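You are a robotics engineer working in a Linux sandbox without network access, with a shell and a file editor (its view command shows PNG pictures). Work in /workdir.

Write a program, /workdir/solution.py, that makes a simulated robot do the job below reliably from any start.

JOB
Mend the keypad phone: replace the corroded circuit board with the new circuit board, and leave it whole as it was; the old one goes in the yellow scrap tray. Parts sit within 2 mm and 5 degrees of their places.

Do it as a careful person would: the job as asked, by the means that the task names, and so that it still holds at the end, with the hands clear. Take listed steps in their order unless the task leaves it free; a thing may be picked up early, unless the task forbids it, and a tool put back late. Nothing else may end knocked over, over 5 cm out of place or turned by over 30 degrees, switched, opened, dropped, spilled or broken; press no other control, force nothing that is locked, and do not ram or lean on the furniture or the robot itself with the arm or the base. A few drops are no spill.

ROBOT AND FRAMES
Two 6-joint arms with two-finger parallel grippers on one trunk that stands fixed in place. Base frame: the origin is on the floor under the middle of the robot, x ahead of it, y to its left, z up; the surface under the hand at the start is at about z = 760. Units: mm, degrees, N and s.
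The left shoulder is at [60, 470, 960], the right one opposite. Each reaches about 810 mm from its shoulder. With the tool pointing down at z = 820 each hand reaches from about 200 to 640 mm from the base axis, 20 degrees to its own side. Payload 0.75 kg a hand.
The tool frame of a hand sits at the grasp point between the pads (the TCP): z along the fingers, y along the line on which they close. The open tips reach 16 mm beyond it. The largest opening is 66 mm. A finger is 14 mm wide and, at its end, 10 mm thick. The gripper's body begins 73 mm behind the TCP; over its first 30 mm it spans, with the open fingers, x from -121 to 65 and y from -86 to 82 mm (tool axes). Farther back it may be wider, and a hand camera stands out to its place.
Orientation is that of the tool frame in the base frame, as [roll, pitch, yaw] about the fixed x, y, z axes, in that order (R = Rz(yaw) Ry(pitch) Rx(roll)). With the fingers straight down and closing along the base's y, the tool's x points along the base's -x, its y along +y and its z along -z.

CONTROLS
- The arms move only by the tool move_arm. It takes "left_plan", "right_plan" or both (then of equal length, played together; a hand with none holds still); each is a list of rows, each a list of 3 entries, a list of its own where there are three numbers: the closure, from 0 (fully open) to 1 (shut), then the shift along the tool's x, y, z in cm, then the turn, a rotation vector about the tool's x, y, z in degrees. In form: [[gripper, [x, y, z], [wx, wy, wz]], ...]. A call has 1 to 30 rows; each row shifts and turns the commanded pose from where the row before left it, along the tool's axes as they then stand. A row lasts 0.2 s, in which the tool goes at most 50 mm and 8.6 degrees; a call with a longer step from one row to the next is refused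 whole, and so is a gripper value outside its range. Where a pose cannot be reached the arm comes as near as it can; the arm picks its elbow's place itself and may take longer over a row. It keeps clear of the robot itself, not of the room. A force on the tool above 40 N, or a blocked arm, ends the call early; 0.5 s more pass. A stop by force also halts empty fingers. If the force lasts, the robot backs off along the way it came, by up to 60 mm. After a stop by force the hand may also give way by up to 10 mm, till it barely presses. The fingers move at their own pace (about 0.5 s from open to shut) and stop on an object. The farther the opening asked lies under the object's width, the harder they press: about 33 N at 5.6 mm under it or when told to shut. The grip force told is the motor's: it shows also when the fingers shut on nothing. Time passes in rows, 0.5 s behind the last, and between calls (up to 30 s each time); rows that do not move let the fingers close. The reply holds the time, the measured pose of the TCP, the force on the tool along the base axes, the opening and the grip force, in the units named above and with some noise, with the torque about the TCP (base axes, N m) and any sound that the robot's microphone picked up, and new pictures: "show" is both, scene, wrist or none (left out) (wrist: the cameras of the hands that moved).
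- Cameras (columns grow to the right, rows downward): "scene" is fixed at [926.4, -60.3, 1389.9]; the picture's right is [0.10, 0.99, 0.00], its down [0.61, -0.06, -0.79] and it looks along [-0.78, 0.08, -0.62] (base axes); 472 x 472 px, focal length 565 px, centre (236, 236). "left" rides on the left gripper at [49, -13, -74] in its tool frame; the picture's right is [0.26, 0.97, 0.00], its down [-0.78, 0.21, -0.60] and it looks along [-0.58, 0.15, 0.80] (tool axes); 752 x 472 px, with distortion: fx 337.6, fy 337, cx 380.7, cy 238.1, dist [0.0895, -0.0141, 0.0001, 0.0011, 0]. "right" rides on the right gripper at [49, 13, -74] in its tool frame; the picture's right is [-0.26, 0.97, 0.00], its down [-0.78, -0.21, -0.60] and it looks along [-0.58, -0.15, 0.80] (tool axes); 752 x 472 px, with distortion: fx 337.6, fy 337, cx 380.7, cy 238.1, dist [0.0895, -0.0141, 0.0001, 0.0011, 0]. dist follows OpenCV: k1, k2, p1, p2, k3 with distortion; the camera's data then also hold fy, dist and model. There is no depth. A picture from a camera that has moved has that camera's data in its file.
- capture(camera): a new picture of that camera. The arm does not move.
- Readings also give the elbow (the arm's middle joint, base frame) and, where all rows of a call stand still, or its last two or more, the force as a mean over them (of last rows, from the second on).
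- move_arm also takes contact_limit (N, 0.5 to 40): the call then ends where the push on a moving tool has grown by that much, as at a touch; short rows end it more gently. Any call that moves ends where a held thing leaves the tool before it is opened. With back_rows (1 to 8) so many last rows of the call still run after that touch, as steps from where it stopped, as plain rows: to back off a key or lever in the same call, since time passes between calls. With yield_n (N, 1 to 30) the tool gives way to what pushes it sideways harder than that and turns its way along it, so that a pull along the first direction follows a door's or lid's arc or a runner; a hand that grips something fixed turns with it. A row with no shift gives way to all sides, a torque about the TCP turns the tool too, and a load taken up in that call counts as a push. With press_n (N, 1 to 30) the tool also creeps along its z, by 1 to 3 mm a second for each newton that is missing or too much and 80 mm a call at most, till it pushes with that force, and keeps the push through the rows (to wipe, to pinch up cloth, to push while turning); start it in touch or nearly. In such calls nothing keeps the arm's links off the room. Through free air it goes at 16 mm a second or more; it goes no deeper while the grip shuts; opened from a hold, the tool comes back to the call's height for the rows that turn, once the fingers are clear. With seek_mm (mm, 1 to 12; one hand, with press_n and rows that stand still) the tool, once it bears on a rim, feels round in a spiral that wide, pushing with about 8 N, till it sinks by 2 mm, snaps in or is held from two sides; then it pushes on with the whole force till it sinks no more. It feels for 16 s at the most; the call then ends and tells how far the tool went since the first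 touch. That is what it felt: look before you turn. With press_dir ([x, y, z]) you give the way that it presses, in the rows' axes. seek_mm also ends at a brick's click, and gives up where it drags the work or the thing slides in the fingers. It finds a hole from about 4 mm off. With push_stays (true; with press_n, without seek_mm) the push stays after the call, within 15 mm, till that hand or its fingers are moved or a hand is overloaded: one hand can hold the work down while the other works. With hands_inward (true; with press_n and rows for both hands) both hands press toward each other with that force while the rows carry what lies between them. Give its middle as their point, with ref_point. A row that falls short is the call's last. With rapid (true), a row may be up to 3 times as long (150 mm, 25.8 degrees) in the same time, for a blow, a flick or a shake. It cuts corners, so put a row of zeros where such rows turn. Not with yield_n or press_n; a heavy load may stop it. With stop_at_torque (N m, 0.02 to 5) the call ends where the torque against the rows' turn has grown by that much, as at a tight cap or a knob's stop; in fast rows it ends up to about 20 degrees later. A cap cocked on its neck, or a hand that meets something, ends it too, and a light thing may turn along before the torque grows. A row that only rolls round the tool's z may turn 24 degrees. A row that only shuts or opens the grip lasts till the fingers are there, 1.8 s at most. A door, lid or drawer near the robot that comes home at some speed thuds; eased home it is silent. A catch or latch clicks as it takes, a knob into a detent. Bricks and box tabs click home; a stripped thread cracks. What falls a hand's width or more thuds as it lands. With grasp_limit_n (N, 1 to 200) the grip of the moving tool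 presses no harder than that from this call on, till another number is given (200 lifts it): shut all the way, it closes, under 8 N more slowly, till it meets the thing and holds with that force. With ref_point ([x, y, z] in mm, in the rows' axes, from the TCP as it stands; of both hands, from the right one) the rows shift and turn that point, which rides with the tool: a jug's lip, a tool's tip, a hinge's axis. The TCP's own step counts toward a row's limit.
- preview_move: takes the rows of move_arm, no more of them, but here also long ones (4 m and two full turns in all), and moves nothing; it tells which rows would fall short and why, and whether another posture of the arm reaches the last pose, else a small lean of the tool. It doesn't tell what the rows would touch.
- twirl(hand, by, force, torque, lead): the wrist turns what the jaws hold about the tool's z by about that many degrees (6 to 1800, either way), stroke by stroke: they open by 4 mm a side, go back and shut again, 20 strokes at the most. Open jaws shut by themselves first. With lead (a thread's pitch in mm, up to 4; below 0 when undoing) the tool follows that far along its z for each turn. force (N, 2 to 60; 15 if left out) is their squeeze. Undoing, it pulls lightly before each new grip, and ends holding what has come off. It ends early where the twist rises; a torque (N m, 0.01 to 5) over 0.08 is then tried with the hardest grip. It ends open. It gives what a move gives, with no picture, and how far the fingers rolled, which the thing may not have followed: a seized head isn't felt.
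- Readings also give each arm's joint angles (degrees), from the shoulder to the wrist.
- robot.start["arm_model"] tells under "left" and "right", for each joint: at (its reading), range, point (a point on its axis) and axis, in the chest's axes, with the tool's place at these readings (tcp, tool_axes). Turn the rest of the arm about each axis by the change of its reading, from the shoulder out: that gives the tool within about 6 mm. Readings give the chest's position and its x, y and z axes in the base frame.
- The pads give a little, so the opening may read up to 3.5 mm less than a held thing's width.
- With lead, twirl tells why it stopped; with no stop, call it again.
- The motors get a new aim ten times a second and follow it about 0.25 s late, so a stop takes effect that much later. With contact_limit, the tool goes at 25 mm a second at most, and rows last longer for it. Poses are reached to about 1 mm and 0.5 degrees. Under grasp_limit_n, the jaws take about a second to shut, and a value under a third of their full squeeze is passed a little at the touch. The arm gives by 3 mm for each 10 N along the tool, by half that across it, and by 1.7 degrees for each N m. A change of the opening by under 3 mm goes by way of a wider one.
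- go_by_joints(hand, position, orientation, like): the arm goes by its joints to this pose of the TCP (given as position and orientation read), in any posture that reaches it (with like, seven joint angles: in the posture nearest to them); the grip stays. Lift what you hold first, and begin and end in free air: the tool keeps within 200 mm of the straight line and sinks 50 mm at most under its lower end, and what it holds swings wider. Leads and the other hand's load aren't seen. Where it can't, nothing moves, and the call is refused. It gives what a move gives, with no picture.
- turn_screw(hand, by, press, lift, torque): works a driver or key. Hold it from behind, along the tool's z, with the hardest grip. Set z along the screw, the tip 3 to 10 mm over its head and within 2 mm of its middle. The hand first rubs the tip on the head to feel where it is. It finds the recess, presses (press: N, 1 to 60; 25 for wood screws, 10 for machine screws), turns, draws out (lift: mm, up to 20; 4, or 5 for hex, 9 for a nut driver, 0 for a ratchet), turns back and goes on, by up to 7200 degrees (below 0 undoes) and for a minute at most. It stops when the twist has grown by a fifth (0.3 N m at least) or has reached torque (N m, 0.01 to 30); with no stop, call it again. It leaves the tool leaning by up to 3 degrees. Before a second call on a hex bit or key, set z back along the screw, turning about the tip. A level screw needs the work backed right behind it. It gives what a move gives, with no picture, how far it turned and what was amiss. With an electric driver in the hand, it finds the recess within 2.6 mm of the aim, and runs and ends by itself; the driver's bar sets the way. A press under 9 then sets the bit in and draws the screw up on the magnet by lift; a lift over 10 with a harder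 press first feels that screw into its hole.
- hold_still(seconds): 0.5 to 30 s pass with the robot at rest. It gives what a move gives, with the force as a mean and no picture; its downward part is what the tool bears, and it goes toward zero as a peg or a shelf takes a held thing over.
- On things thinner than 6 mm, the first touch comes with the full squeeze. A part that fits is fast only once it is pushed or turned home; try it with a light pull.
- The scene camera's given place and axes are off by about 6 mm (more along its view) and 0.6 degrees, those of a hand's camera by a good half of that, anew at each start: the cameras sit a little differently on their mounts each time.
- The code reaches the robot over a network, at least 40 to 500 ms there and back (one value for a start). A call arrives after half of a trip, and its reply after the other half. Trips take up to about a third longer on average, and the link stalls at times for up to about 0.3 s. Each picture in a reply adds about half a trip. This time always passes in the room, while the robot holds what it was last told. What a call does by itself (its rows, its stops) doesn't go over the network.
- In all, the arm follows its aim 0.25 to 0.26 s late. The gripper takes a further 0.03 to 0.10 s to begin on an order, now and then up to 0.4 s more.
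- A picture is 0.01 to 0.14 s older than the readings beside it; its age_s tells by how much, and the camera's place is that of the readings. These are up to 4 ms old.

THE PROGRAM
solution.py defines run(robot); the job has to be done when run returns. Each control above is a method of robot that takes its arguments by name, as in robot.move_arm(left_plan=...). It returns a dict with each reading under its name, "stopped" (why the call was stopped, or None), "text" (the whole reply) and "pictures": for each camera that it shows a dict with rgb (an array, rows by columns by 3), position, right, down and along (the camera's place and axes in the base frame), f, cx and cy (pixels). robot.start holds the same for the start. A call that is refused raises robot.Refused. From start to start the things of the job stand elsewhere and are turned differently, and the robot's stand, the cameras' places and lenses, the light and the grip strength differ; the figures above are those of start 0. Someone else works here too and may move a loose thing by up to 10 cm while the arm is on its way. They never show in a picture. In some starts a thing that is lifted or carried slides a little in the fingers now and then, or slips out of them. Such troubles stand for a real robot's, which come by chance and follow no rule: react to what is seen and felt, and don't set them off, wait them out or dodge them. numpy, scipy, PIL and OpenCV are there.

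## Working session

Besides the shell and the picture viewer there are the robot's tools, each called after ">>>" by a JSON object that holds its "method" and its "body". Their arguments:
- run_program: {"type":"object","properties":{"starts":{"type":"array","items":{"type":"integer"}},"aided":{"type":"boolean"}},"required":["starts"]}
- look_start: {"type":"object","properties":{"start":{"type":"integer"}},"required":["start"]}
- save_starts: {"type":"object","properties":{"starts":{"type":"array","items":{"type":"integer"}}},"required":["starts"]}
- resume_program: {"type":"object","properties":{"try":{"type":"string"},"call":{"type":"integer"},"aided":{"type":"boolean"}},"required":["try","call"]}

Start 0 reads:
time: 0.0
left_position: [343.0, 89.0, 1005.4]
left_orientation: [179.3, -0.5, 179.9]
left_ft_force: [0.4, 0.5, -0.4]
left_wrist_torque: [0.02, 0.0, 0.01]
left_opening: 66.3
left_gripper_force: 0.0
left_joint angles: [53.5, 24.2, 0.0, 66.6, -0.1, 90.1, 53.3]
left_elbow: [165.8, 329.2, 1207.7]
right_position: [306.7, -177.1, 1102.7]
right_orientation: [-179.5, -0.5, -179.9]
right_ft_force: [-0.3, -0.2, -0.1]
right_wrist_torque: [-0.01, -0.02, 0.03]
right_opening: 65.9
right_gripper_force: 0.1
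right_joint angles: [49.9, 5.8, 0.0, 74.5, 0.0, 100.3, 49.7]
right_elbow: [116.3, -401.7, 1251.6]
chest position: [-0.8, 0.6, 959.9]
chest axes: [[1.0, -0.0002, 0.0], [0.0002, 1.0, 0.0], [0.0, 0.0, 1.0]]
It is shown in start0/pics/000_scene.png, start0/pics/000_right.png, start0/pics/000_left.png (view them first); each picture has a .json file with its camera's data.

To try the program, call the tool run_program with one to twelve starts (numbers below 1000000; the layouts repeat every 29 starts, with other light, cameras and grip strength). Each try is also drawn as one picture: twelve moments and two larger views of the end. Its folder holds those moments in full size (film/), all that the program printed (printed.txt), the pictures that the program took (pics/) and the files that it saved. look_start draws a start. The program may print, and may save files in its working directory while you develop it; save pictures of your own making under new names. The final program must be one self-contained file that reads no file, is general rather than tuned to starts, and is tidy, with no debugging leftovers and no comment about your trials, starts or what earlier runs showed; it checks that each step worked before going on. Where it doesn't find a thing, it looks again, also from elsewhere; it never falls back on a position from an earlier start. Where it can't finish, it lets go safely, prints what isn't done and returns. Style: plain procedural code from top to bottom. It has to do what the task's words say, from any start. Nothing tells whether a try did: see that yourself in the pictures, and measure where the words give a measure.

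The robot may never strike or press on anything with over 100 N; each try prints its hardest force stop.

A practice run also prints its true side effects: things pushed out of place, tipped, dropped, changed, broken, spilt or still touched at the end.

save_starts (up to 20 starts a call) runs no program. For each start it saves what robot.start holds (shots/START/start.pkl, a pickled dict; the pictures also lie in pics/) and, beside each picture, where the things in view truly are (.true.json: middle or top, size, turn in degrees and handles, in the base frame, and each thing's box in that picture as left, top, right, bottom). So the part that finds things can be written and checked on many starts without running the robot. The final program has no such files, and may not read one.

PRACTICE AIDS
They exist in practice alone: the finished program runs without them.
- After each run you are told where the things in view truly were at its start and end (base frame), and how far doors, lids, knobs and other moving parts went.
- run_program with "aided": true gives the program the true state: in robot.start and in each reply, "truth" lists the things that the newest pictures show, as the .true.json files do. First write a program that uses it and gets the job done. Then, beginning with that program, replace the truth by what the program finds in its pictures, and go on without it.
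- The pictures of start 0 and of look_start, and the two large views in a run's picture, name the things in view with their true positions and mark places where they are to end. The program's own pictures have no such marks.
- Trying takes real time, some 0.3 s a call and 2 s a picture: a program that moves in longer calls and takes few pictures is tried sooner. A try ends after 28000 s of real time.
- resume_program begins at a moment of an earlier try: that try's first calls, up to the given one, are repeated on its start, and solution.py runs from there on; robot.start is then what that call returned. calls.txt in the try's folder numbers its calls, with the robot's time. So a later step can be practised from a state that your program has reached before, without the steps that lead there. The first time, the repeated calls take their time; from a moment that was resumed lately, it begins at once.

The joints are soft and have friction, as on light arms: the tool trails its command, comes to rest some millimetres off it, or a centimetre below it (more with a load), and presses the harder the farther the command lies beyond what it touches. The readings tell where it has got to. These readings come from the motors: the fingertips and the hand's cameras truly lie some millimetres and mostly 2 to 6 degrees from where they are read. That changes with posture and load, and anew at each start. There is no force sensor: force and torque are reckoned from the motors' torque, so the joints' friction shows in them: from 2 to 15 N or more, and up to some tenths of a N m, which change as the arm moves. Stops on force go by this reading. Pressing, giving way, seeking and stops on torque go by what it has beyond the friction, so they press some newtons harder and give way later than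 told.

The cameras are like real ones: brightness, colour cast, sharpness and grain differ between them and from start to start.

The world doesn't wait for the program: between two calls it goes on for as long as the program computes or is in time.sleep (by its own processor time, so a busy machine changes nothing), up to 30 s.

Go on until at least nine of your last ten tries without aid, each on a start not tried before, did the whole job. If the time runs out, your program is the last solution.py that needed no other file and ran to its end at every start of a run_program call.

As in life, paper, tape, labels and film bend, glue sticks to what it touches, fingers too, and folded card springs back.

```bash
cd /workdir; ls -laR . | head -50; cat start0/pics/*.json; nproc; free -g; python3 -c "import cv2, scipy, numpy; print(cv2.__version__, scipy.__version__, numpy.__version__)"; pip list 2>/dev/null
```

```text
.:
total 16
drwxr-xr-x  4 agent agent 4096 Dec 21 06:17 .
drwxr-xr-x 22 root  root  4096 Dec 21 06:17 ..
drwxr-xr-x  2 agent agent 4096 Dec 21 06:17 pics
drwxr-xr-x  3 agent agent 4096 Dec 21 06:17 start0

./pics:
total 8
drwxr-xr-x 2 agent agent 4096 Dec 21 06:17 .
drwxr-xr-x 4 agent agent 4096 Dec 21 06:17 ..

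./start0:
total 12
drwxr-xr-x 3 agent agent 4096 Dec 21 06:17 .
drwxr-xr-x 4 agent agent 4096 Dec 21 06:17 ..
drwxr-xr-x 2 agent agent 4096 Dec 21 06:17 pics

./start0/pics:
total 1160
drwxr-xr-x 2 agent agent   4096 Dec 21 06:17 .
drwxr-xr-x 3 agent agent   4096 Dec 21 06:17 ..
-rw-r--r-- 1 agent agent    271 Jan  1  1970 000_left.json
-rw-r--r-- 1 agent agent 401102 Jan  1  1970 000_left.png
-rw-r--r-- 1 agent agent    274 Jan  1  1970 000_right.json
-rw-r--r-- 1 agent agent 450518 Jan  1  1970 000_right.png
-rw-r--r-- 1 agent agent    194 Jan  1  1970 000_scene.json
-rw-r--r-- 1 agent agent 311378 Jan  1  1970 000_scene.png
{"position": [293.4, 73.9, 1079.3], "right": [-0.2544, 0.967, 0.0133], "down": [0.7799, 0.1969, 0.5941], "along": [0.5718, 0.1616, -0.8042], "f": 337.6, "cx": 380.7, "cy": 238.1, "fy": 337.0, "dist": [0.0895, -0.0141, 0.0001, 0.0011, 0], "model": "radial", "age_s": 0.04}{"position": [259.9, -164.3, 1176.7], "right": [0.2547, 0.9669, -0.01], "down": [0.7804, -0.1994, 0.5926], "along": [0.571, -0.1588, -0.8054], "f": 337.6, "cx": 380.7, "cy": 238.1, "fy": 337.0, "dist": [0.0895, -0.0141, 0.0001, 0.0011, 0], "model": "radial", "age_s": 0.033}{"position": [926.4, -60.3, 1389.9], "right": [0.1028, 0.9947, 0.0], "down": [0.6125, -0.0633, -0.7879], "along": [-0.7838, 0.081, -0.6158], "f": 564.8, "cx": 236.0, "cy": 236.0, "age_s": 0.076}2
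               total        used        free      shared  buff/cache   available
Mem:               3           0           3           0           0           3
Swap:              0           0           0
4.12.0 1.16.1 2.3.5
```

View /workdir/start0/pics/000_scene.png

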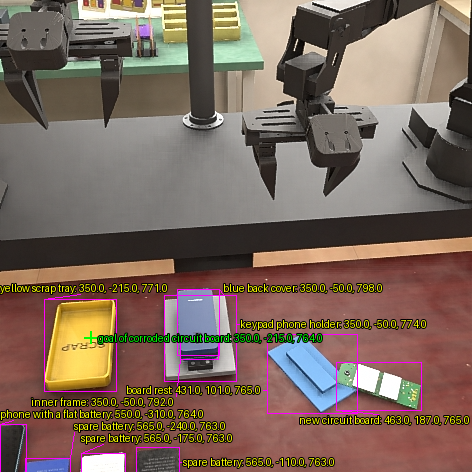

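View /workdir/start0/pics/000_left.png

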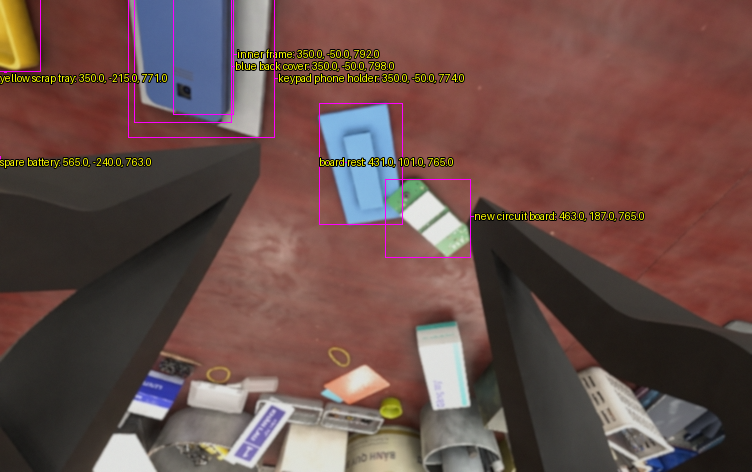

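View /workdir/start0/pics/000_right.png

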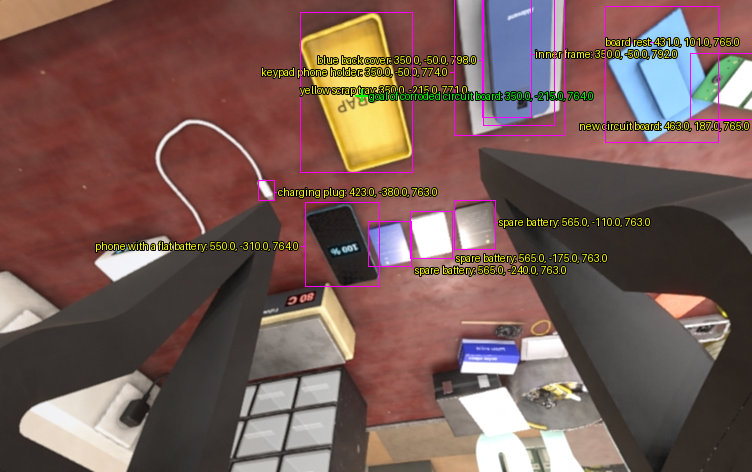

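>>> {"method": "save_starts", "body": {"starts": [0,1,2,3,4,5,6,7,8,9,10,11,12,13,14]}}

```text
shots/0: start.pkl, pics/000_scene.true.json, pics/000_right.true.json, pics/000_left.true.json
shots/1: start.pkl, pics/000_scene.true.json, pics/000_right.true.json, pics/000_left.true.json
shots/2: start.pkl, pics/000_scene.true.json, pics/000_right.true.json, pics/000_left.true.json
shots/3: start.pkl, pics/000_scene.true.json, pics/000_right.true.json, pics/000_left.true.json
shots/4: start.pkl, pics/000_scene.true.json, pics/000_right.true.json, pics/000_left.true.json
shots/5: start.pkl, pics/000_scene.true.json, pics/000_right.true.json, pics/000_left.true.json
shots/6: start.pkl, pics/000_scene.true.json, pics/000_right.true.json, pics/000_left.true.json
shots/7: start.pkl, pics/000_scene.true.json, pics/000_right.true.json, pics/000_left.true.json
shots/8: start.pkl, pics/000_scene.true.json, pics/000_right.true.json, pics/000_left.true.json
shots/9: start.pkl, pics/000_scene.true.json, pics/000_right.true.json, pics/000_left.true.json
shots/10: start.pkl, pics/000_scene.true.json, pics/000_right.true.json, pics/000_left.true.json
shots/11: start.pkl, pics/000_scene.true.json, pics/000_right.true.json, pics/000_left.true.json
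shots/12: start.pkl, pics/000_scene.true.json, pics/000_right.true.json, pics/000_left.true.json
shots/13: start.pkl, pics/000_scene.true.json, pics/000_right.true.json, pics/000_left.true.json
shots/14: start.pkl, pics/000_scene.true.json, pics/000_right.true.json, pics/000_left.true.json
```

>>> {"method": "look_start", "body": {"start": 1}}

```text
time: 0.0
left_position: [410.6, 230.5, 1007.8]
left_orientation: [179.7, -0.5, 179.8]
left_ft_force: [-0.2, 0.2, 0.3]
left_wrist_torque: [-0.03, 0.03, 0.01]
left_opening: 66.0
left_gripper_force: 0.0
left_joint angles: [34.4, 13.7, 0.0, 82.0, 0.0, 84.9, 34.3]
left_elbow: [168.6, 394.9, 1235.7]
right_position: [273.4, -99.0, 1081.6]
right_orientation: [-179.6, -0.2, -179.8]
right_ft_force: [0.1, -0.3, 0.0]
right_wrist_torque: [-0.02, -0.02, 0.02]
right_opening: 65.9
right_gripper_force: 0.0
right_joint angles: [60.3, 14.7, 0.0, 66.2, -0.1, 99.7, 60.1]
right_elbow: [124.2, -355.5, 1235.6]
chest position: [-0.9, -1.0, 960.3]
chest axes: [[1.0, 0.0, 0.0], [0.0, 1.0, 0.0], [0.0, 0.0, 1.0]]
pictures: runs/002_start1/pics/000_scene.png, runs/002_start1/pics/000_right.png, runs/002_start1/pics/000_left.png
```

```bash
cd /workdir; ls -R shots/0; cat shots/0/pics/000_scene.true.json; echo; python3 -c "
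import pickle
s=pickle.load(open('shots/0/start.pkl','rb'))
for k,v in s.items():
    if k=='pictures':
        for c,p in v.items(): print(c,{a:(b if a!='rgb' else b.shape) for a,b in p.items()})
    else: print(k,':',v)
"
```

```text
shots/0:
pics
start.pkl

shots/0/pics:
000_left.json
000_left.png
000_left.true.json
000_right.json
000_right.png
000_right.true.json
000_scene.json
000_scene.png
000_scene.true.json
{"time_s": 0.0, "things": [{"name": "new circuit board", "centre": [463.0, 187.0, 765.0], "size": [42.0, 108.0, 5.0], "yaw": 151.0, "tilt": 3, "foot_top_z": [760.0, 770.0], "box": [336, 362, 421, 410]}, {"name": "inner frame", "centre": [350.0, -50.0, 792.0], "size": [52.0, 118.0, 11.0], "yaw": -90.0, "tilt": 0, "foot_top_z": [786.0, 797.0], "box": [180, 338, 218, 359]}, {"name": "blue back cover", "centre": [350.0, -50.0, 798.0], "size": [53.0, 119.0, 9.0], "yaw": -90.0, "tilt": 0, "foot_top_z": [793.0, 802.0], "box": [177, 289, 219, 355]}, {"name": "yellow scrap tray", "top": [350.0, -215.0, 764.0], "size": [76.0, 140.0], "yaw": -90.0}, {"name": "board rest", "centre": [431.0, 101.0, 765.0], "size": [64.0, 120.0, 11.0], "yaw": -63.0, "tilt": 0, "foot_top_z": [760.0, 771.0], "box": [267, 334, 357, 413]}, {"name": "keypad phone holder", "centre": [350.0, -50.0, 774.0], "size": [96.0, 150.0, 28.0], "yaw": -90.0, "tilt": 0, "foot_top_z": [760.0, 788.0], "box": [164, 295, 236, 381]}, {"name": "yellow scrap tray", "centre": [350.0, -215.0, 771.0], "size": [85.0, 150.0, 22.0], "yaw": -90.0, "tilt": 0, "foot_top_z": [760.0, 782.0], "box": [44, 299, 116, 391]}, {"name": "spare battery", "centre": [565.0, -110.0, 763.0], "size": [50.0, 75.0, 6.0], "yaw": -90.0, "tilt": 0, "foot_top_z": [760.0, 765.0], "box": [136, 447, 179, 472]}, {"name": "charging plug", "centre":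 [423.0, -380.0, 763.0], "size": [11.0, 6.0, 24.0], "yaw": -90.0, "tilt": 90, "foot_top_z": [760.0, 766.0]}, {"name": "spare battery", "centre": [565.0, -175.0, 763.0], "size": [50.0, 75.0, 6.0], "yaw": -90.0, "tilt": 0, "foot_top_z": [760.0, 765.0], "box": [81, 453, 125, 472]}, {"name": "spare battery", "centre": [565.0, -240.0, 763.0], "size": [50.0, 75.0, 6.0], "yaw": -90.0, "tilt": 0, "foot_top_z": [760.0, 765.0], "box": [25, 458, 70, 472]}, {"name": "phone with a flat battery", "centre": [550.0, -310.0, 764.0], "size": [72.0, 9.0, 152.0], "yaw": 90.0, "tilt": 90, "foot_top_z": [760.0, 768.0], "box": [0, 424, 26, 472]}]}
stopped : None
text : time: 0.0
left_position: [343.0, 89.0, 1005.4]
left_orientation: [179.3, -0.5, 179.9]
left_ft_force: [0.4, 0.5, -0.4]
left_wrist_torque: [0.02, 0.0, 0.01]
left_opening: 66.3
left_gripper_force: 0.0
left_joint angles: [53.5, 24.2, 0.0, 66.6, -0.1, 90.1, 53.3]
left_elbow: [165.8, 329.2, 1207.7]
right_position: [306.7, -177.1, 1102.7]
right_orientation: [-179.5, -0.5, -179.9]
right_ft_force: [-0.3, -0.2, -0.1]
right_wrist_torque: [-0.01, -0.02, 0.03]
right_opening: 65.9
right_gripper_force: 0.1
right_joint angles: [49.9, 5.8, 0.0, 74.5, 0.0, 100.3, 49.7]
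right_elbow: [116.3, -401.7, 1251.6]
chest position: [-0.8, 0.6, 959.9]
chest axes: [[1.0, -0.0002, 0.0], [0.0002, 1.0, 0.0], [0.0, 0.0, 1.0]]
time : 0.0
left_position : [343.0, 89.0, 1005.4]
left_orientation : [179.3, -0.5, 179.9]
left_ft_force : [0.4, 0.5, -0.4]
left_wrist_torque : [0.02, 0.0, 0.01]
left_opening : 66.3
left_gripper_force : 0.0
left_joint angles : [53.5, 24.2, 0.0, 66.6, -0.1, 90.1, 53.3]
left_elbow : [165.8, 329.2, 1207.7]
right_position : [306.7, -177.1, 1102.7]
right_orientation : [-179.5, -0.5, -179.9]
right_ft_force : [-0.3, -0.2, -0.1]
right_wrist_torque : [-0.01, -0.02, 0.03]
right_opening : 65.9
right_gripper_force : 0.1
right_joint angles : [49.9, 5.8, 0.0, 74.5, 0.0, 100.3, 49.7]
right_elbow : [116.3, -401.7, 1251.6]
chest position : [-0.8, 0.6, 959.9]
chest axes : [[1.0, -0.0002, 0.0], [0.0002, 1.0, 0.0], [0.0, 0.0, 1.0]]
scene {'position': array([ 926.4,  -60.3, 1389.9]), 'right': array([0.1028, 0.9947, 0.    ]), 'down': array([ 0.6125, -0.0633, -0.7879]), 'along': array([-0.7838,  0.081 , -0.6158]), 'f': 564.8, 'cx': 236.0, 'cy': 236.0, 'age_s': 0.076, 'rgb': (472, 472, 3)}
right {'position': array([ 259.9, -164.3, 1176.7]), 'right': array([ 0.2547,  0.9669, -0.01  ]), 'down': array([ 0.7804, -0.1994,  0.5926]), 'along': array([ 0.571 , -0.1588, -0.8054]), 'f': 337.6, 'cx': 380.7, 'cy': 238.1, 'fy': 337.0, 'dist': array([ 0.0895, -0.0141,  0.0001,  0.0011,  0.    ]), 'model': 'radial', 'age_s': 0.033, 'rgb': (472, 752, 3)}
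left {'position': array([ 293.4,   73.9, 1079.3]), 'right': array([-0.2544,  0.967 ,  0.0133]), 'down': array([0.7799, 0.1969, 0.5941]), 'along': array([ 0.5718,  0.1616, -0.8042]), 'f': 337.6, 'cx': 380.7, 'cy': 238.1, 'fy': 337.0, 'dist': array([ 0.0895, -0.0141,  0.0001,  0.0011,  0.    ]), 'model': 'radial', 'age_s': 0.04, 'rgb': (472, 752, 3)}
```

```bash
cd /workdir; mkdir -p tmp; python3 -c "
import pickle, numpy as np, cv2
ims=[]
for i in range(15):
    s=pickle.load(open(f'shots/{i}/start.pkl','rb'))
    ims.append(s['pictures']['scene']['rgb'][:,:,::-1])
g=np.vstack([np.hstack(ims[r*4:r*4+4]) for r in range(3)])
cv2.imwrite('tmp/a.png',g)
"
```

```text
(no output)
```

View /workdir/tmp/a.png

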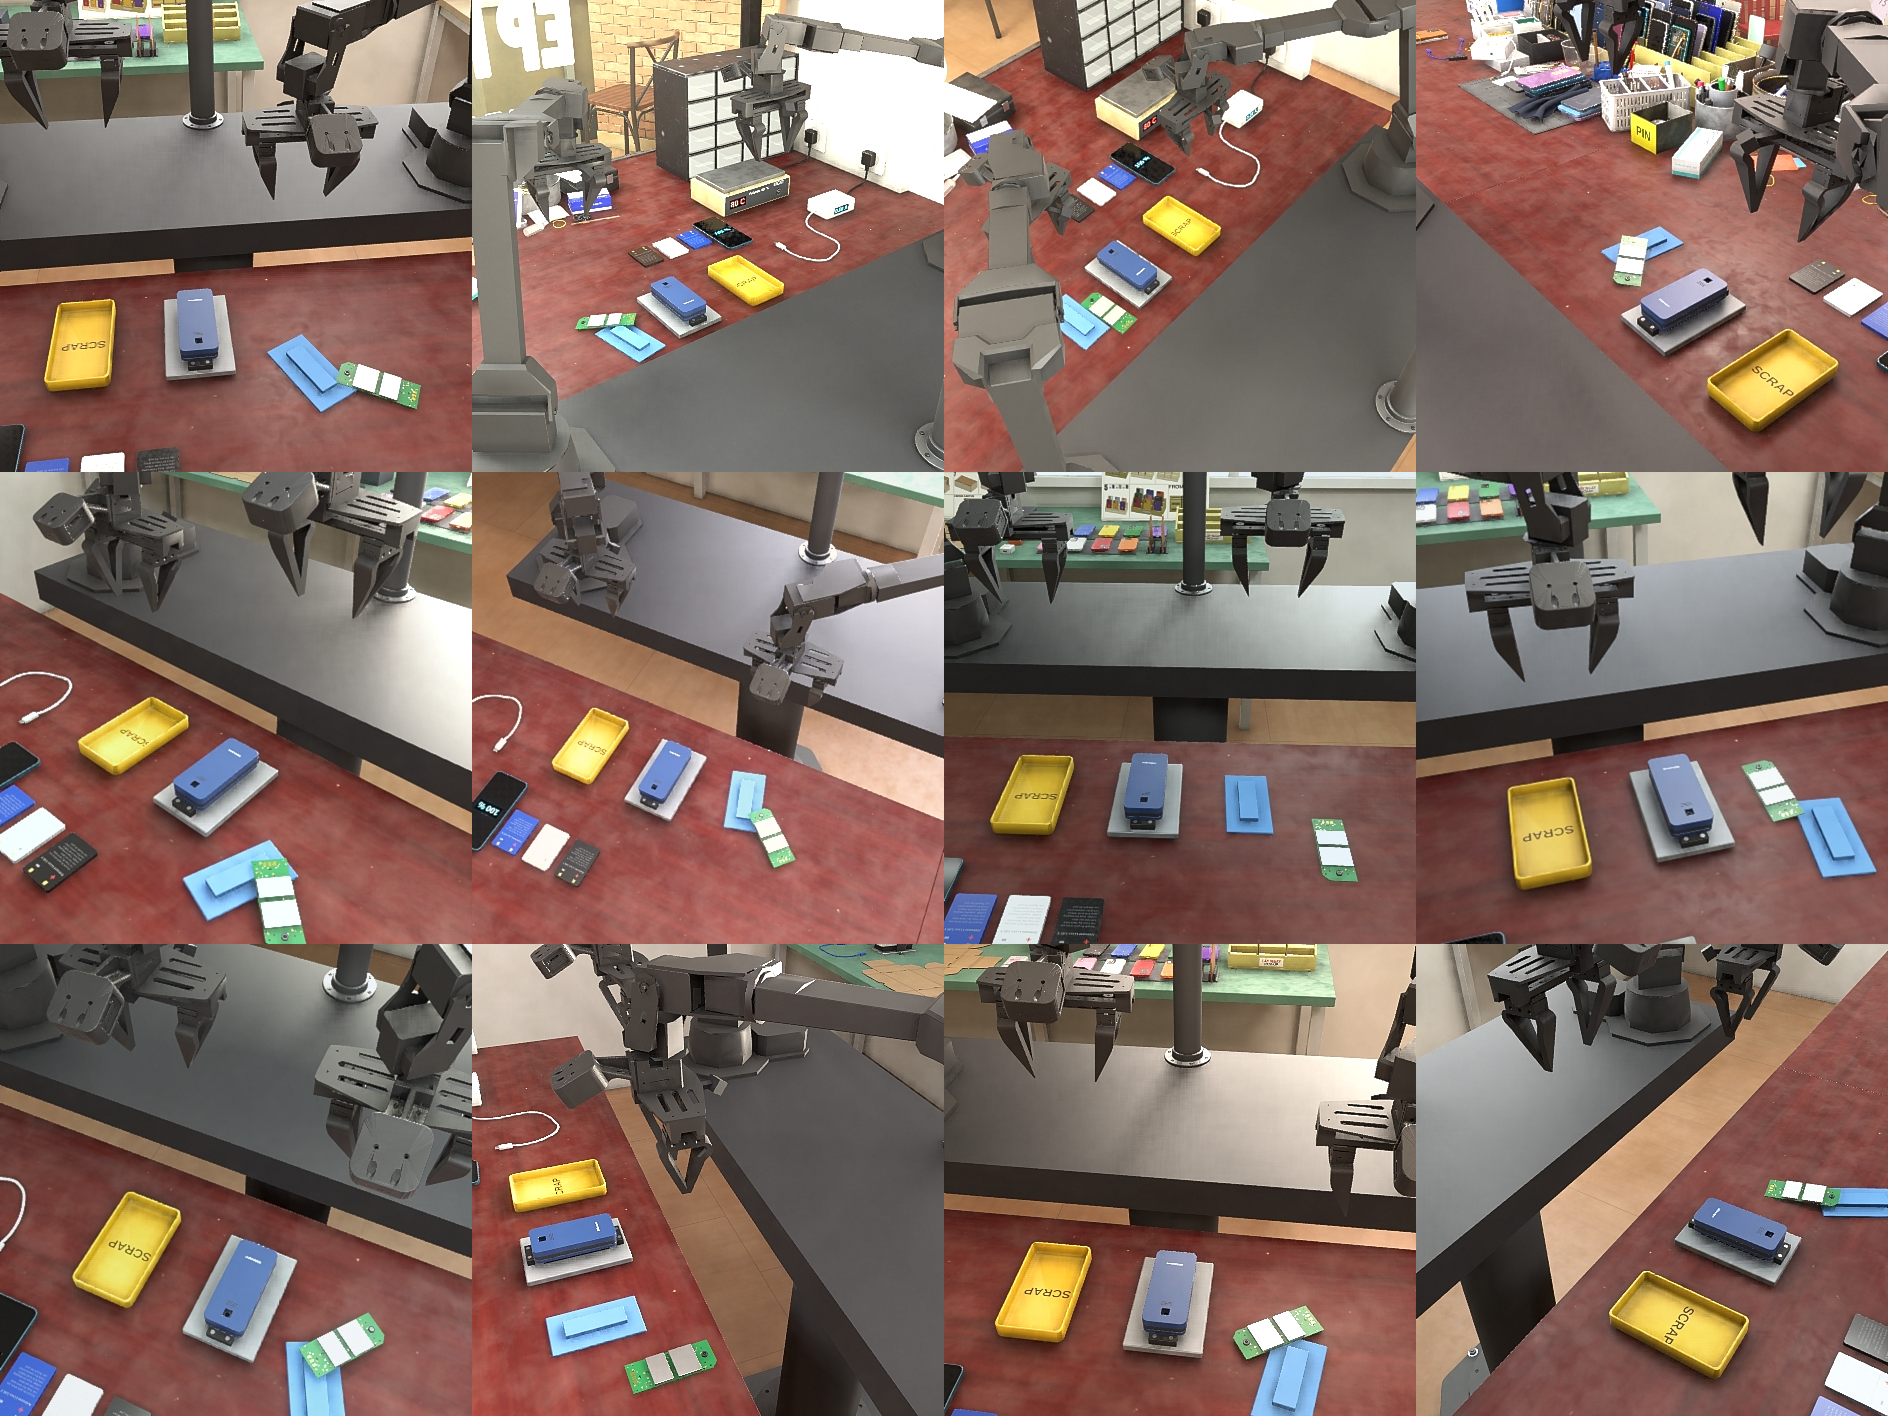

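>>> {"method": "save_starts", "body": {"starts": [15,16,17,18,19,20,21,22,23,24,25,26,27,28,29,30,31]}}

```text
shots/15: start.pkl, pics/000_scene.true.json, pics/000_right.true.json, pics/000_left.true.json
shots/16: start.pkl, pics/000_scene.true.json, pics/000_right.true.json, pics/000_left.true.json
shots/17: start.pkl, pics/000_scene.true.json, pics/000_right.true.json, pics/000_left.true.json
shots/18: start.pkl, pics/000_scene.true.json, pics/000_right.true.json, pics/000_left.true.json
shots/19: start.pkl, pics/000_scene.true.json, pics/000_right.true.json, pics/000_left.true.json
shots/20: start.pkl, pics/000_scene.true.json, pics/000_right.true.json, pics/000_left.true.json
shots/21: start.pkl, pics/000_scene.true.json, pics/000_right.true.json, pics/000_left.true.json
shots/22: start.pkl, pics/000_scene.true.json, pics/000_right.true.json, pics/000_left.true.json
shots/23: start.pkl, pics/000_scene.true.json, pics/000_right.true.json, pics/000_left.true.json
shots/24: start.pkl, pics/000_scene.true.json, pics/000_right.true.json, pics/000_left.true.json
shots/25: start.pkl, pics/000_scene.true.json, pics/000_right.true.json, pics/000_left.true.json
shots/26: start.pkl, pics/000_scene.true.json, pics/000_right.true.json, pics/000_left.true.json
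shots/27: start.pkl, pics/000_scene.true.json, pics/000_right.true.json, pics/000_left.true.json
shots/28: start.pkl, pics/000_scene.true.json, pics/000_right.true.json, pics/000_left.true.json
shots/29: start.pkl, pics/000_scene.true.json, pics/000_right.true.json, pics/000_left.true.json
shots/30: start.pkl, pics/000_scene.true.json, pics/000_right.true.json, pics/000_left.true.json
shots/31: start.pkl, pics/000_scene.true.json, pics/000_right.true.json, pics/000_left.true.json
```

```bash
cd /workdir; python3 -c "
import json,glob,pickle
for i in range(32):
    d={}
    for c in ['scene','left','right']:
        for t in json.load(open(f'shots/{i}/pics/000_{c}.true.json'))['things']:
            if 'centre' in t: d[t['name']]=t
    s=pickle.load(open(f'shots/{i}/start.pkl','rb'))
    f=lambda n: (d[n]['centre'],d[n]['yaw'],d[n]['tilt'],d[n]['foot_top_z']) if n in d else None
    print(i,'new',f('new circuit board'),'rest',f('board rest')[:2],'hold',f('keypad phone holder')[:2],'cov',f('blue back cover')[:2],'tray',f('yellow scrap tray')[:2], s['chest position'])
    if i==0: print(s.keys())
names=set()
for f in glob.glob('shots/*/pics/*.true.json'):
    for t in json.load(open(f))['things']: names.add((t['name'],tuple(t['size'])))
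for n in sorted(names): print(n)
"
```

```text
0 new ([463.0, 187.0, 765.0], 151.0, 3, [760.0, 770.0]) rest ([431.0, 101.0, 765.0], -63.0) hold ([350.0, -50.0, 774.0], -90.0) cov ([350.0, -50.0, 798.0], -90.0) tray ([350.0, -215.0, 771.0], -90.0) [-0.8, 0.6, 959.9]
dict_keys(['stopped', 'text', 'time', 'left_position', 'left_orientation', 'left_ft_force', 'left_wrist_torque', 'left_opening', 'left_gripper_force', 'left_joint angles', 'left_elbow', 'right_position', 'right_orientation', 'right_ft_force', 'right_wrist_torque', 'right_opening', 'right_gripper_force', 'right_joint angles', 'right_elbow', 'chest position', 'chest axes', 'pictures'])
1 new ([396.0, 181.0, 769.0], -37.0, 8, [759.0, 780.0]) rest ([327.0, 171.0, 765.0], -79.0) hold ([350.0, 50.0, 774.0], -90.0) cov ([350.0, 50.0, 798.0], -90.0) tray ([350.0, -115.0, 771.0], -90.0) [-0.9, -1.0, 960.3]
2 new ([318.0, 139.0, 763.0], -88.0, 0, [760.0, 765.0]) rest ([350.0, 195.0, 765.0], -90.0) hold ([350.0, 50.0, 774.0], -90.0) cov ([350.0, 50.0, 798.0], -90.0) tray ([350.0, -115.0, 771.0], -90.0) [0.6, 0.5, 960.8]
3 new ([366.0, 192.0, 772.0], 136.0, 10, [760.0, 783.0]) rest ([409.0, 217.0, 765.0], -91.0) hold ([350.0, 50.0, 774.0], -90.0) cov ([350.0, 50.0, 798.0], -90.0) tray ([350.0, -115.0, 771.0], -90.0) [0.2, 0.3, 960.0]
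4 new ([444.0, 224.0, 769.0], -42.0, 7, [760.0, 778.0]) rest ([443.0, 170.0, 765.0], -110.0) hold ([350.0, 50.0, 774.0], -90.0) cov ([350.0, 50.0, 798.0], -90.0) tray ([350.0, -115.0, 771.0], -90.0) [0.5, 1.3, 959.8]
5 new ([472.0, 174.0, 768.0], 139.0, 7, [760.0, 777.0]) rest ([425.0, 102.0, 765.0], -73.0) hold ([450.0, -50.0, 774.0], -90.0) cov ([450.0, -50.0, 798.0], -90.0) tray ([450.0, -215.0, 771.0], -90.0) [0.0, 0.6, 960.3]
6 new ([532.0, 204.0, 763.0], -91.0, 0, [760.0, 765.0]) rest ([450.0, 95.0, 765.0], -90.0) hold ([450.0, -50.0, 774.0], -90.0) cov ([450.0, -50.0, 798.0], -90.0) tray ([450.0, -215.0, 771.0], -90.0) [-0.1, -0.4, 960.6]
7 new ([344.0, 179.0, 765.0], 91.0, 5, [760.0, 770.0]) rest ([436.0, 218.0, 765.0], -98.0) hold ([350.0, 50.0, 774.0], -90.0) cov ([350.0, 50.0, 798.0], -90.0) tray ([350.0, -115.0, 771.0], -90.0) [0.1, 0.5, 960.4]
8 new ([358.0, 191.0, 770.0], 53.0, 8, [760.0, 779.0]) rest ([424.0, 179.0, 765.0], -65.0) hold ([350.0, 50.0, 774.0], -90.0) cov ([350.0, 50.0, 798.0], -90.0) tray ([350.0, -115.0, 771.0], -90.0) [-0.2, 0.3, 960.9]
9 new ([375.0, 188.0, 763.0], 92.0, 0, [760.0, 765.0]) rest ([450.0, 95.0, 765.0], -90.0) hold ([450.0, -50.0, 774.0], -90.0) cov ([450.0, -50.0, 798.0], -90.0) tray ([450.0, -215.0, 771.0], -90.0) [0.2, -0.4, 958.5]
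10 new ([375.0, 186.0, 767.0], -149.0, 0, [764.0, 769.0]) rest ([440.0, 202.0, 765.0], -102.0) hold ([350.0, 50.0, 774.0], -90.0) cov ([350.0, 50.0, 798.0], -90.0) tray ([350.0, -115.0, 771.0], -90.0) [1.9, -1.0, 960.6]
11 new ([490.0, 194.0, 769.0], -80.0, 7, [760.0, 778.0]) rest ([570.0, 224.0, 765.0], -60.0) hold ([450.0, 50.0, 774.0], -90.0) cov ([450.0, 50.0, 798.0], -90.0) tray ([450.0, -115.0, 771.0], -90.0) [1.7, -1.0, 959.4]
12 new ([398.0, 184.0, 772.0], -126.0, 10, [760.0, 784.0]) rest ([354.0, 213.0, 765.0], -108.0) hold ([350.0, 50.0, 774.0], -90.0) cov ([350.0, 50.0, 798.0], -90.0) tray ([350.0, -115.0, 771.0], -90.0) [-0.1, 0.8, 961.3]
13 new ([460.0, 101.0, 774.0], -97.0, 0, [771.0, 776.0]) rest ([430.0, 106.0, 765.0], -87.0) hold ([350.0, 0.0, 774.0], -90.0) cov ([350.0, 0.0, 798.0], -90.0) tray ([350.0, -165.0, 771.0], -90.0) [0.0, -0.3, 959.8]
14 new ([374.0, 153.0, 763.0], -62.0, 0, [760.0, 765.0]) rest ([450.0, 95.0, 765.0], -90.0) hold ([450.0, -50.0, 774.0], -90.0) cov ([450.0, -50.0, 798.0], -90.0) tray ([450.0, -215.0, 771.0], -90.0) [0.0, 0.2, 960.6]
15 new ([485.0, 156.0, 765.0], -84.0, 3, [760.0, 770.0]) rest ([389.0, 184.0, 765.0], -79.0) hold ([400.0, 50.0, 774.0], -90.0) cov ([400.0, 50.0, 798.0], -90.0) tray ([400.0, -115.0, 771.0], -90.0) [-0.7, -0.8, 960.4]
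16 new ([436.0, 197.0, 770.0], 12.0, 15, [760.0, 780.0]) rest ([492.0, 196.0, 765.0], -66.0) hold ([450.0, 50.0, 774.0], -90.0) cov ([450.0, 50.0, 798.0], -90.0) tray ([450.0, -115.0, 771.0], -90.0) [0.4, 0.3, 961.1]
17 new ([426.0, 156.0, 768.0], -83.0, 16, [760.0, 776.0]) rest ([505.0, 123.0, 765.0], -97.0) hold ([450.0, -50.0, 774.0], -90.0) cov ([450.0, -50.0, 798.0], -90.0) tray ([450.0, -215.0, 771.0], -90.0) [0.6, 0.2, 959.7]
18 new ([413.0, 207.0, 769.0], 85.0, 18, [760.0, 779.0]) rest ([370.0, 245.0, 765.0], -107.0) hold ([350.0, 50.0, 774.0], -90.0) cov ([350.0, 50.0, 798.0], -90.0) tray ([350.0, -115.0, 771.0], -90.0) [0.4, 0.2, 960.8]
19 new ([524.0, 162.0, 768.0], -73.0, 6, [759.0, 776.0]) rest ([430.0, 183.0, 765.0], -103.0) hold ([450.0, 50.0, 774.0], -90.0) cov ([450.0, 50.0, 798.0], -90.0) tray ([450.0, -115.0, 771.0], -90.0) [0.5, 0.2, 960.6]
20 new ([462.0, 180.0, 769.0], 19.0, 9, [760.0, 778.0]) rest ([525.0, 133.0, 765.0], -99.0) hold ([450.0, -50.0, 774.0], -90.0) cov ([450.0, -50.0, 798.0], -90.0) tray ([450.0, -215.0, 771.0], -90.0) [-1.1, 1.1, 960.3]
21 new ([397.0, 169.0, 765.0], -161.0, 2, [760.0, 770.0]) rest ([450.0, 95.0, 765.0], -90.0) hold ([450.0, -50.0, 774.0], -90.0) cov ([450.0, -50.0, 798.0], -90.0) tray ([450.0, -215.0, 771.0], -90.0) [0.6, 0.4, 960.4]
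22 new ([453.0, 107.0, 771.0], -142.0, 10, [759.0, 784.0]) rest ([481.0, 134.0, 765.0], -89.0) hold ([450.0, -50.0, 774.0], -90.0) cov ([450.0, -50.0, 798.0], -90.0) tray ([450.0, -215.0, 771.0], -90.0) [-0.2, -0.5, 959.6]
23 new ([451.0, 209.0, 763.0], 109.0, 0, [760.0, 765.0]) rest ([450.0, 95.0, 765.0], -90.0) hold ([450.0, -50.0, 774.0], -90.0) cov ([450.0, -50.0, 798.0], -90.0) tray ([450.0, -215.0, 771.0], -90.0) [0.4, -0.3, 960.3]
24 new ([442.0, 239.0, 765.0], 90.0, 5, [760.0, 770.0]) rest ([432.0, 191.0, 765.0], -104.0) hold ([350.0, 50.0, 774.0], -90.0) cov ([350.0, 50.0, 798.0], -90.0) tray ([350.0, -115.0, 771.0], -90.0) [0.7, 0.3, 960.4]
25 new ([385.0, 235.0, 769.0], 27.0, 7, [760.0, 778.0]) rest ([447.0, 185.0, 765.0], -119.0) hold ([400.0, 50.0, 774.0], -90.0) cov ([400.0, 50.0, 798.0], -90.0) tray ([400.0, -115.0, 771.0], -90.0) [-0.4, 1.1, 959.9]
26 new ([435.0, 167.0, 765.0], -146.0, 6, [760.0, 770.0]) rest ([350.0, 145.0, 765.0], -90.0) hold ([350.0, 0.0, 774.0], -90.0) cov ([350.0, 0.0, 798.0], -90.0) tray ([350.0, -165.0, 771.0], -90.0) [0.6, 0.8, 960.2]
27 new ([449.0, 185.0, 769.0], 140.0, 6, [760.0, 777.0]) rest ([426.0, 130.0, 765.0], -114.0) hold ([350.0, 0.0, 774.0], -90.0) cov ([350.0, 0.0, 798.0], -90.0) tray ([350.0, -165.0, 771.0], -90.0) [-0.2, -0.8, 960.9]
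28 new ([333.0, 112.0, 772.0], -141.0, 19, [760.0, 784.0]) rest ([291.0, 95.0, 765.0], -59.0) hold ([350.0, -50.0, 774.0], -90.0) cov ([350.0, -50.0, 798.0], -90.0) tray ([350.0, -215.0, 771.0], -90.0) [0.8, 0.2, 960.8]
29 new ([463.0, 188.0, 765.0], 151.0, 3, [760.0, 770.0]) rest ([430.0, 102.0, 765.0], -63.0) hold ([350.0, -50.0, 774.0], -90.0) cov ([350.0, -50.0, 798.0], -90.0) tray ([350.0, -215.0, 771.0], -90.0) [-0.6, -0.0, 959.3]
30 new ([396.0, 181.0, 769.0], -37.0, 8, [759.0, 780.0]) rest ([327.0, 171.0, 765.0], -79.0) hold ([350.0, 50.0, 774.0], -90.0) cov ([350.0, 50.0, 798.0], -90.0) tray ([350.0, -115.0, 771.0], -90.0) [1.3, -0.6, 960.5]
31 new ([318.0, 139.0, 763.0], -88.0, 0, [760.0, 765.0]) rest ([350.0, 195.0, 765.0], -90.0) hold ([350.0, 50.0, 774.0], -90.0) cov ([350.0, 50.0, 798.0], -90.0) tray ([350.0, -115.0, 771.0], -90.0) [0.2, 0.3, 960.3]Traceback (most recent call last):
  File "<string>", line 14, in <module>
    for t in json.load(open(f))['things']: names.add((t['name'],tuple(t['size'])))
                                                                      ~^^^^^^^^
KeyError: 'size'
```

```bash
cd /workdir; python3 -c "
import json,glob
seen={}
for f in glob.glob('shots/*/pics/*.true.json'):
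    for t in json.load(open(f))['things']: seen.setdefault((t['name'],tuple(sorted(t.keys()))),t)
for n in sorted(seen): print(seen[n])
import pickle
s=pickle.load(open('shots/0/start.pkl','rb'))
print(s.get('arm_model'))
"
mkdir -p dev
cat > dev/base.py <<'EOF'
import pickle
import numpy as np
import cv2
from scipy.spatial.transform import Rotation as Rot

DOWN = np.diag([-1.0, 1.0, -1.0])

def rz(a):
    return Rot.from_euler('z', a, degrees=True).as_matrix()
def ry(a):
    return Rot.from_euler('y', a, degrees=True).as_matrix()
def rx(a):
    return Rot.from_euler('x', a, degrees=True).as_matrix()

def pose(r, hand):
    return np.array(r[hand + '_position'], float), Rot.from_euler('xyz', r[hand + '_orientation'], degrees=True).as_matrix()

def rows_between(p0, R0, p1, R1, g, step=40.0, turn=7.5, nmin=1):
    rv = Rot.from_matrix(R0.T @ R1).as_rotvec()
    n = max(nmin, int(np.ceil(np.linalg.norm(p1 - p0) / step)), int(np.ceil(np.degrees(np.linalg.norm(rv)) / turn)))
    rows = []
    R = R0
    for i in range(n):
        rows.append([float(g), [float(v) for v in R.T @ (p1 - p0) / n / 10], [float(v) for v in np.degrees(rv) / n]])
        R = R @ Rot.from_rotvec(rv / n).as_matrix()
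    return rows

LOG = []
def keep(r, tag=''):
    LOG.append((tag, r))
    return r
def dump():
    pickle.dump(LOG, open('log.pkl', 'wb'))
EOF
cat > dev/e1.py <<'EOF'
def run(robot):
    r = keep(robot.start, 'start')
    print({k: v for k, v in r.items() if k not in ('pictures', 'text')})
    cmd = {h: pose(r, h) for h in ('left', 'right')}
    def go(h, p, R, g=0, show='wrist', **k):
        p = np.array(p, float)
        rows = rows_between(*cmd[h], p, R, g, **k) + [[g, [0, 0, 0], [0, 0, 0]]] * 2
        r = keep(robot.move_arm(**{h + '_plan': rows}, show=show))
        cmd[h] = (p, R)
        q, Q = pose(r, h)
        print(h, p, 'err', (q - p).round(1), Rot.from_matrix(Q @ R.T).as_rotvec(degrees=True).round(1), r[h + '_ft_force'], r['stopped'])
        return r
    r = go('left', [380, 250, 1000], DOWN, show='none')
    print(r['text'])
    r = go('right', [350, -50, 950], DOWN)
    print(r['text'])
    r = go('right', [350, -50, 880], DOWN)
    r = go('right', [350, -50, 840], DOWN)
    r = go('right', [300, -50, 840], DOWN)
    r = go('right', [350, -110, 850], rz(90) @ DOWN)
    r = go('right', [350, -130, 830], rz(90) @ ry(-25) @ DOWN)
    r = go('right', [350, -50, 880], rz(90) @ DOWN)
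    r = go('right', [350, -250, 1000], DOWN, show='none')
    r = go('left', [450, 170, 860], DOWN)
    r = go('left', [463, 187, 820], rz(60) @ DOWN)
    r = go('left', [463, 187, 820], rz(60) @ DOWN, g=1)
    r = go('left', [463, 187, 820], rz(60) @ DOWN, g=0.3)
    dump()
EOF
cat dev/base.py dev/e1.py > solution.py
```

```text
{'name': 'blue back cover', 'centre': [350.0, 50.0, 798.0], 'size': [53.0, 119.0, 9.0], 'yaw': -90.0, 'tilt': 0, 'foot_top_z': [793.0, 802.0], 'box': [225, 268, 311, 324]}
{'name': 'blue back cover', 'centre': [350.0, 50.0, 798.0], 'size': [53.0, 119.0, 9.0], 'yaw': -90.0, 'tilt': 0, 'foot_top_z': [793.0, 802.0]}
{'name': 'board rest', 'centre': [409.0, 217.0, 765.0], 'size': [64.0, 120.0, 11.0], 'yaw': -91.0, 'tilt': 0, 'foot_top_z': [760.0, 771.0], 'box': [185, 227, 268, 264]}
{'name': 'board rest', 'centre': [350.0, 195.0, 765.0], 'size': [64.0, 120.0, 11.0], 'yaw': -90.0, 'tilt': 0, 'foot_top_z': [760.0, 771.0]}
{'name': 'charging cable', 'centre': [391.0, -363.0, 763.0], 'corners': [[492.0, -455.0, 772.0], [411.0, -280.0, 763.0], [320.0, -316.0, 762.0], [490.0, -459.0, 774.0]], 'top_z': 774.0, 'box': [112, 136, 250, 264]}
{'name': 'charging cable', 'centre': [391.0, -363.0, 763.0], 'corners': [[492.0, -455.0, 772.0], [411.0, -280.0, 763.0], [320.0, -316.0, 762.0], [490.0, -459.0, 774.0]], 'top_z': 774.0}
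{'name': 'charging plug', 'centre': [423.0, -280.0, 763.0], 'size': [11.0, 6.0, 24.0], 'yaw': -90.0, 'tilt': 90, 'foot_top_z': [760.0, 766.0], 'box': [244, 211, 256, 220]}
{'name': 'charging plug', 'centre': [423.0, -280.0, 763.0], 'size': [11.0, 6.0, 24.0], 'yaw': -90.0, 'tilt': 90, 'foot_top_z': [760.0, 766.0]}
{'name': 'finger cot box', 'centre': [690.0, 394.0, 778.0], 'size': [56.0, 150.0, 36.0], 'yaw': -61.0, 'tilt': 0, 'foot_top_z': [760.0, 796.0], 'box': [368, 255, 419, 350]}
{'name': 'finger cot box', 'centre': [690.0, 394.0, 778.0], 'size': [56.0, 150.0, 36.0], 'yaw': -61.0, 'tilt': 0, 'foot_top_z': [760.0, 796.0]}
{'name': 'inner frame', 'centre': [350.0, 50.0, 792.0], 'size': [52.0, 118.0, 11.0], 'yaw': -90.0, 'tilt': 0, 'foot_top_z': [786.0, 797.0], 'box': [225, 278, 310, 328]}
{'name': 'inner frame', 'centre': [350.0, 50.0, 792.0], 'size': [52.0, 118.0, 11.0], 'yaw': -90.0, 'tilt': 0, 'foot_top_z': [786.0, 797.0]}
{'name': 'keypad phone holder', 'centre': [350.0, 50.0, 774.0], 'size': [96.0, 150.0, 28.0], 'yaw': -90.0, 'tilt': 0, 'foot_top_z': [760.0, 788.0], 'box': [205, 289, 330, 357]}
{'name': 'keypad phone holder', 'centre': [350.0, 50.0, 774.0], 'size': [96.0, 150.0, 28.0], 'yaw': -90.0, 'tilt': 0, 'foot_top_z': [760.0, 788.0]}
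{'name': 'new circuit board', 'centre': [366.0, 192.0, 772.0], 'size': [42.0, 108.0, 5.0], 'yaw': 136.0, 'tilt': 10, 'foot_top_z': [760.0, 783.0], 'box': [197, 235, 232, 287]}
{'name': 'new circuit board', 'centre': [426.0, 156.0, 768.0], 'size': [42.0, 108.0, 5.0], 'yaw': -83.0, 'tilt': 16, 'foot_top_z': [760.0, 776.0]}
{'name': 'phone with a flat battery', 'centre': [550.0, -210.0, 764.0], 'size': [72.0, 9.0, 152.0], 'yaw': 90.0, 'tilt': 90, 'foot_top_z': [760.0, 768.0], 'box': [460, 351, 472, 373]}
{'name': 'phone with a flat battery', 'centre': [650.0, -310.0, 764.0], 'size': [72.0, 9.0, 152.0], 'yaw': 90.0, 'tilt': 90, 'foot_top_z': [760.0, 768.0]}
{'name': 'rubber band', 'centre': [734.0, 244.0, 761.0], 'corners': [[754.0, 256.0, 761.0], [747.0, 261.0, 761.0], [717.0, 239.0, 761.0], [723.0, 227.0, 761.0]], 'top_z': 761.0, 'box': [718, 275, 751, 291]}
{'name': 'rubber band', 'centre': [734.0, 244.0, 761.0], 'corners': [[754.0, 256.0, 761.0], [747.0, 261.0, 761.0], [717.0, 239.0, 761.0], [723.0, 227.0, 761.0]], 'top_z': 761.0}
{'name': 'screen warming plate', 'centre': [680.0, -420.0, 797.0], 'size': [220.0, 140.0, 74.0], 'yaw': -90.0, 'tilt': 0, 'foot_top_z': [760.0, 834.0], 'box': [189, 280, 381, 399]}
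{'name': 'screen warming plate', 'centre': [680.0, -420.0, 797.0], 'size': [220.0, 140.0, 74.0], 'yaw': -90.0, 'tilt': 0, 'foot_top_z': [760.0, 834.0]}
{'name': 'spare battery', 'centre': [565.0, -75.0, 763.0], 'size': [50.0, 75.0, 6.0], 'yaw': -90.0, 'tilt': 0, 'foot_top_z': [760.0, 765.0], 'box': [407, 278, 466, 318]}
{'name': 'spare battery', 'centre': [565.0, -75.0, 763.0], 'size': [50.0, 75.0, 6.0], 'yaw': -90.0, 'tilt': 0, 'foot_top_z': [760.0, 765.0]}
{'name': 'spare parts box', 'centre': [690.0, 508.0, 793.0], 'size': [82.0, 100.0, 66.0], 'yaw': -90.0, 'tilt': 0, 'foot_top_z': [760.0, 826.0], 'box': [426, 291, 519, 388]}
{'name': 'spare parts box', 'centre': [690.0, 508.0, 793.0], 'size': [82.0, 100.0, 66.0], 'yaw': -90.0, 'tilt': 0, 'foot_top_z': [760.0, 826.0]}
{'name': 'yellow scrap tray', 'centre': [350.0, -115.0, 771.0], 'size': [85.0, 150.0, 22.0], 'yaw': -90.0, 'tilt': 0, 'foot_top_z': [760.0, 782.0], 'box': [291, 329, 422, 432]}
{'name': 'yellow scrap tray', 'centre': [450.0, -215.0, 771.0], 'size': [85.0, 150.0, 22.0], 'yaw': -90.0, 'tilt': 0, 'foot_top_z': [760.0, 782.0]}
{'name': 'yellow scrap tray', 'top': [350.0, -115.0, 764.0], 'size': [76.0, 140.0], 'yaw': -90.0}
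None
```

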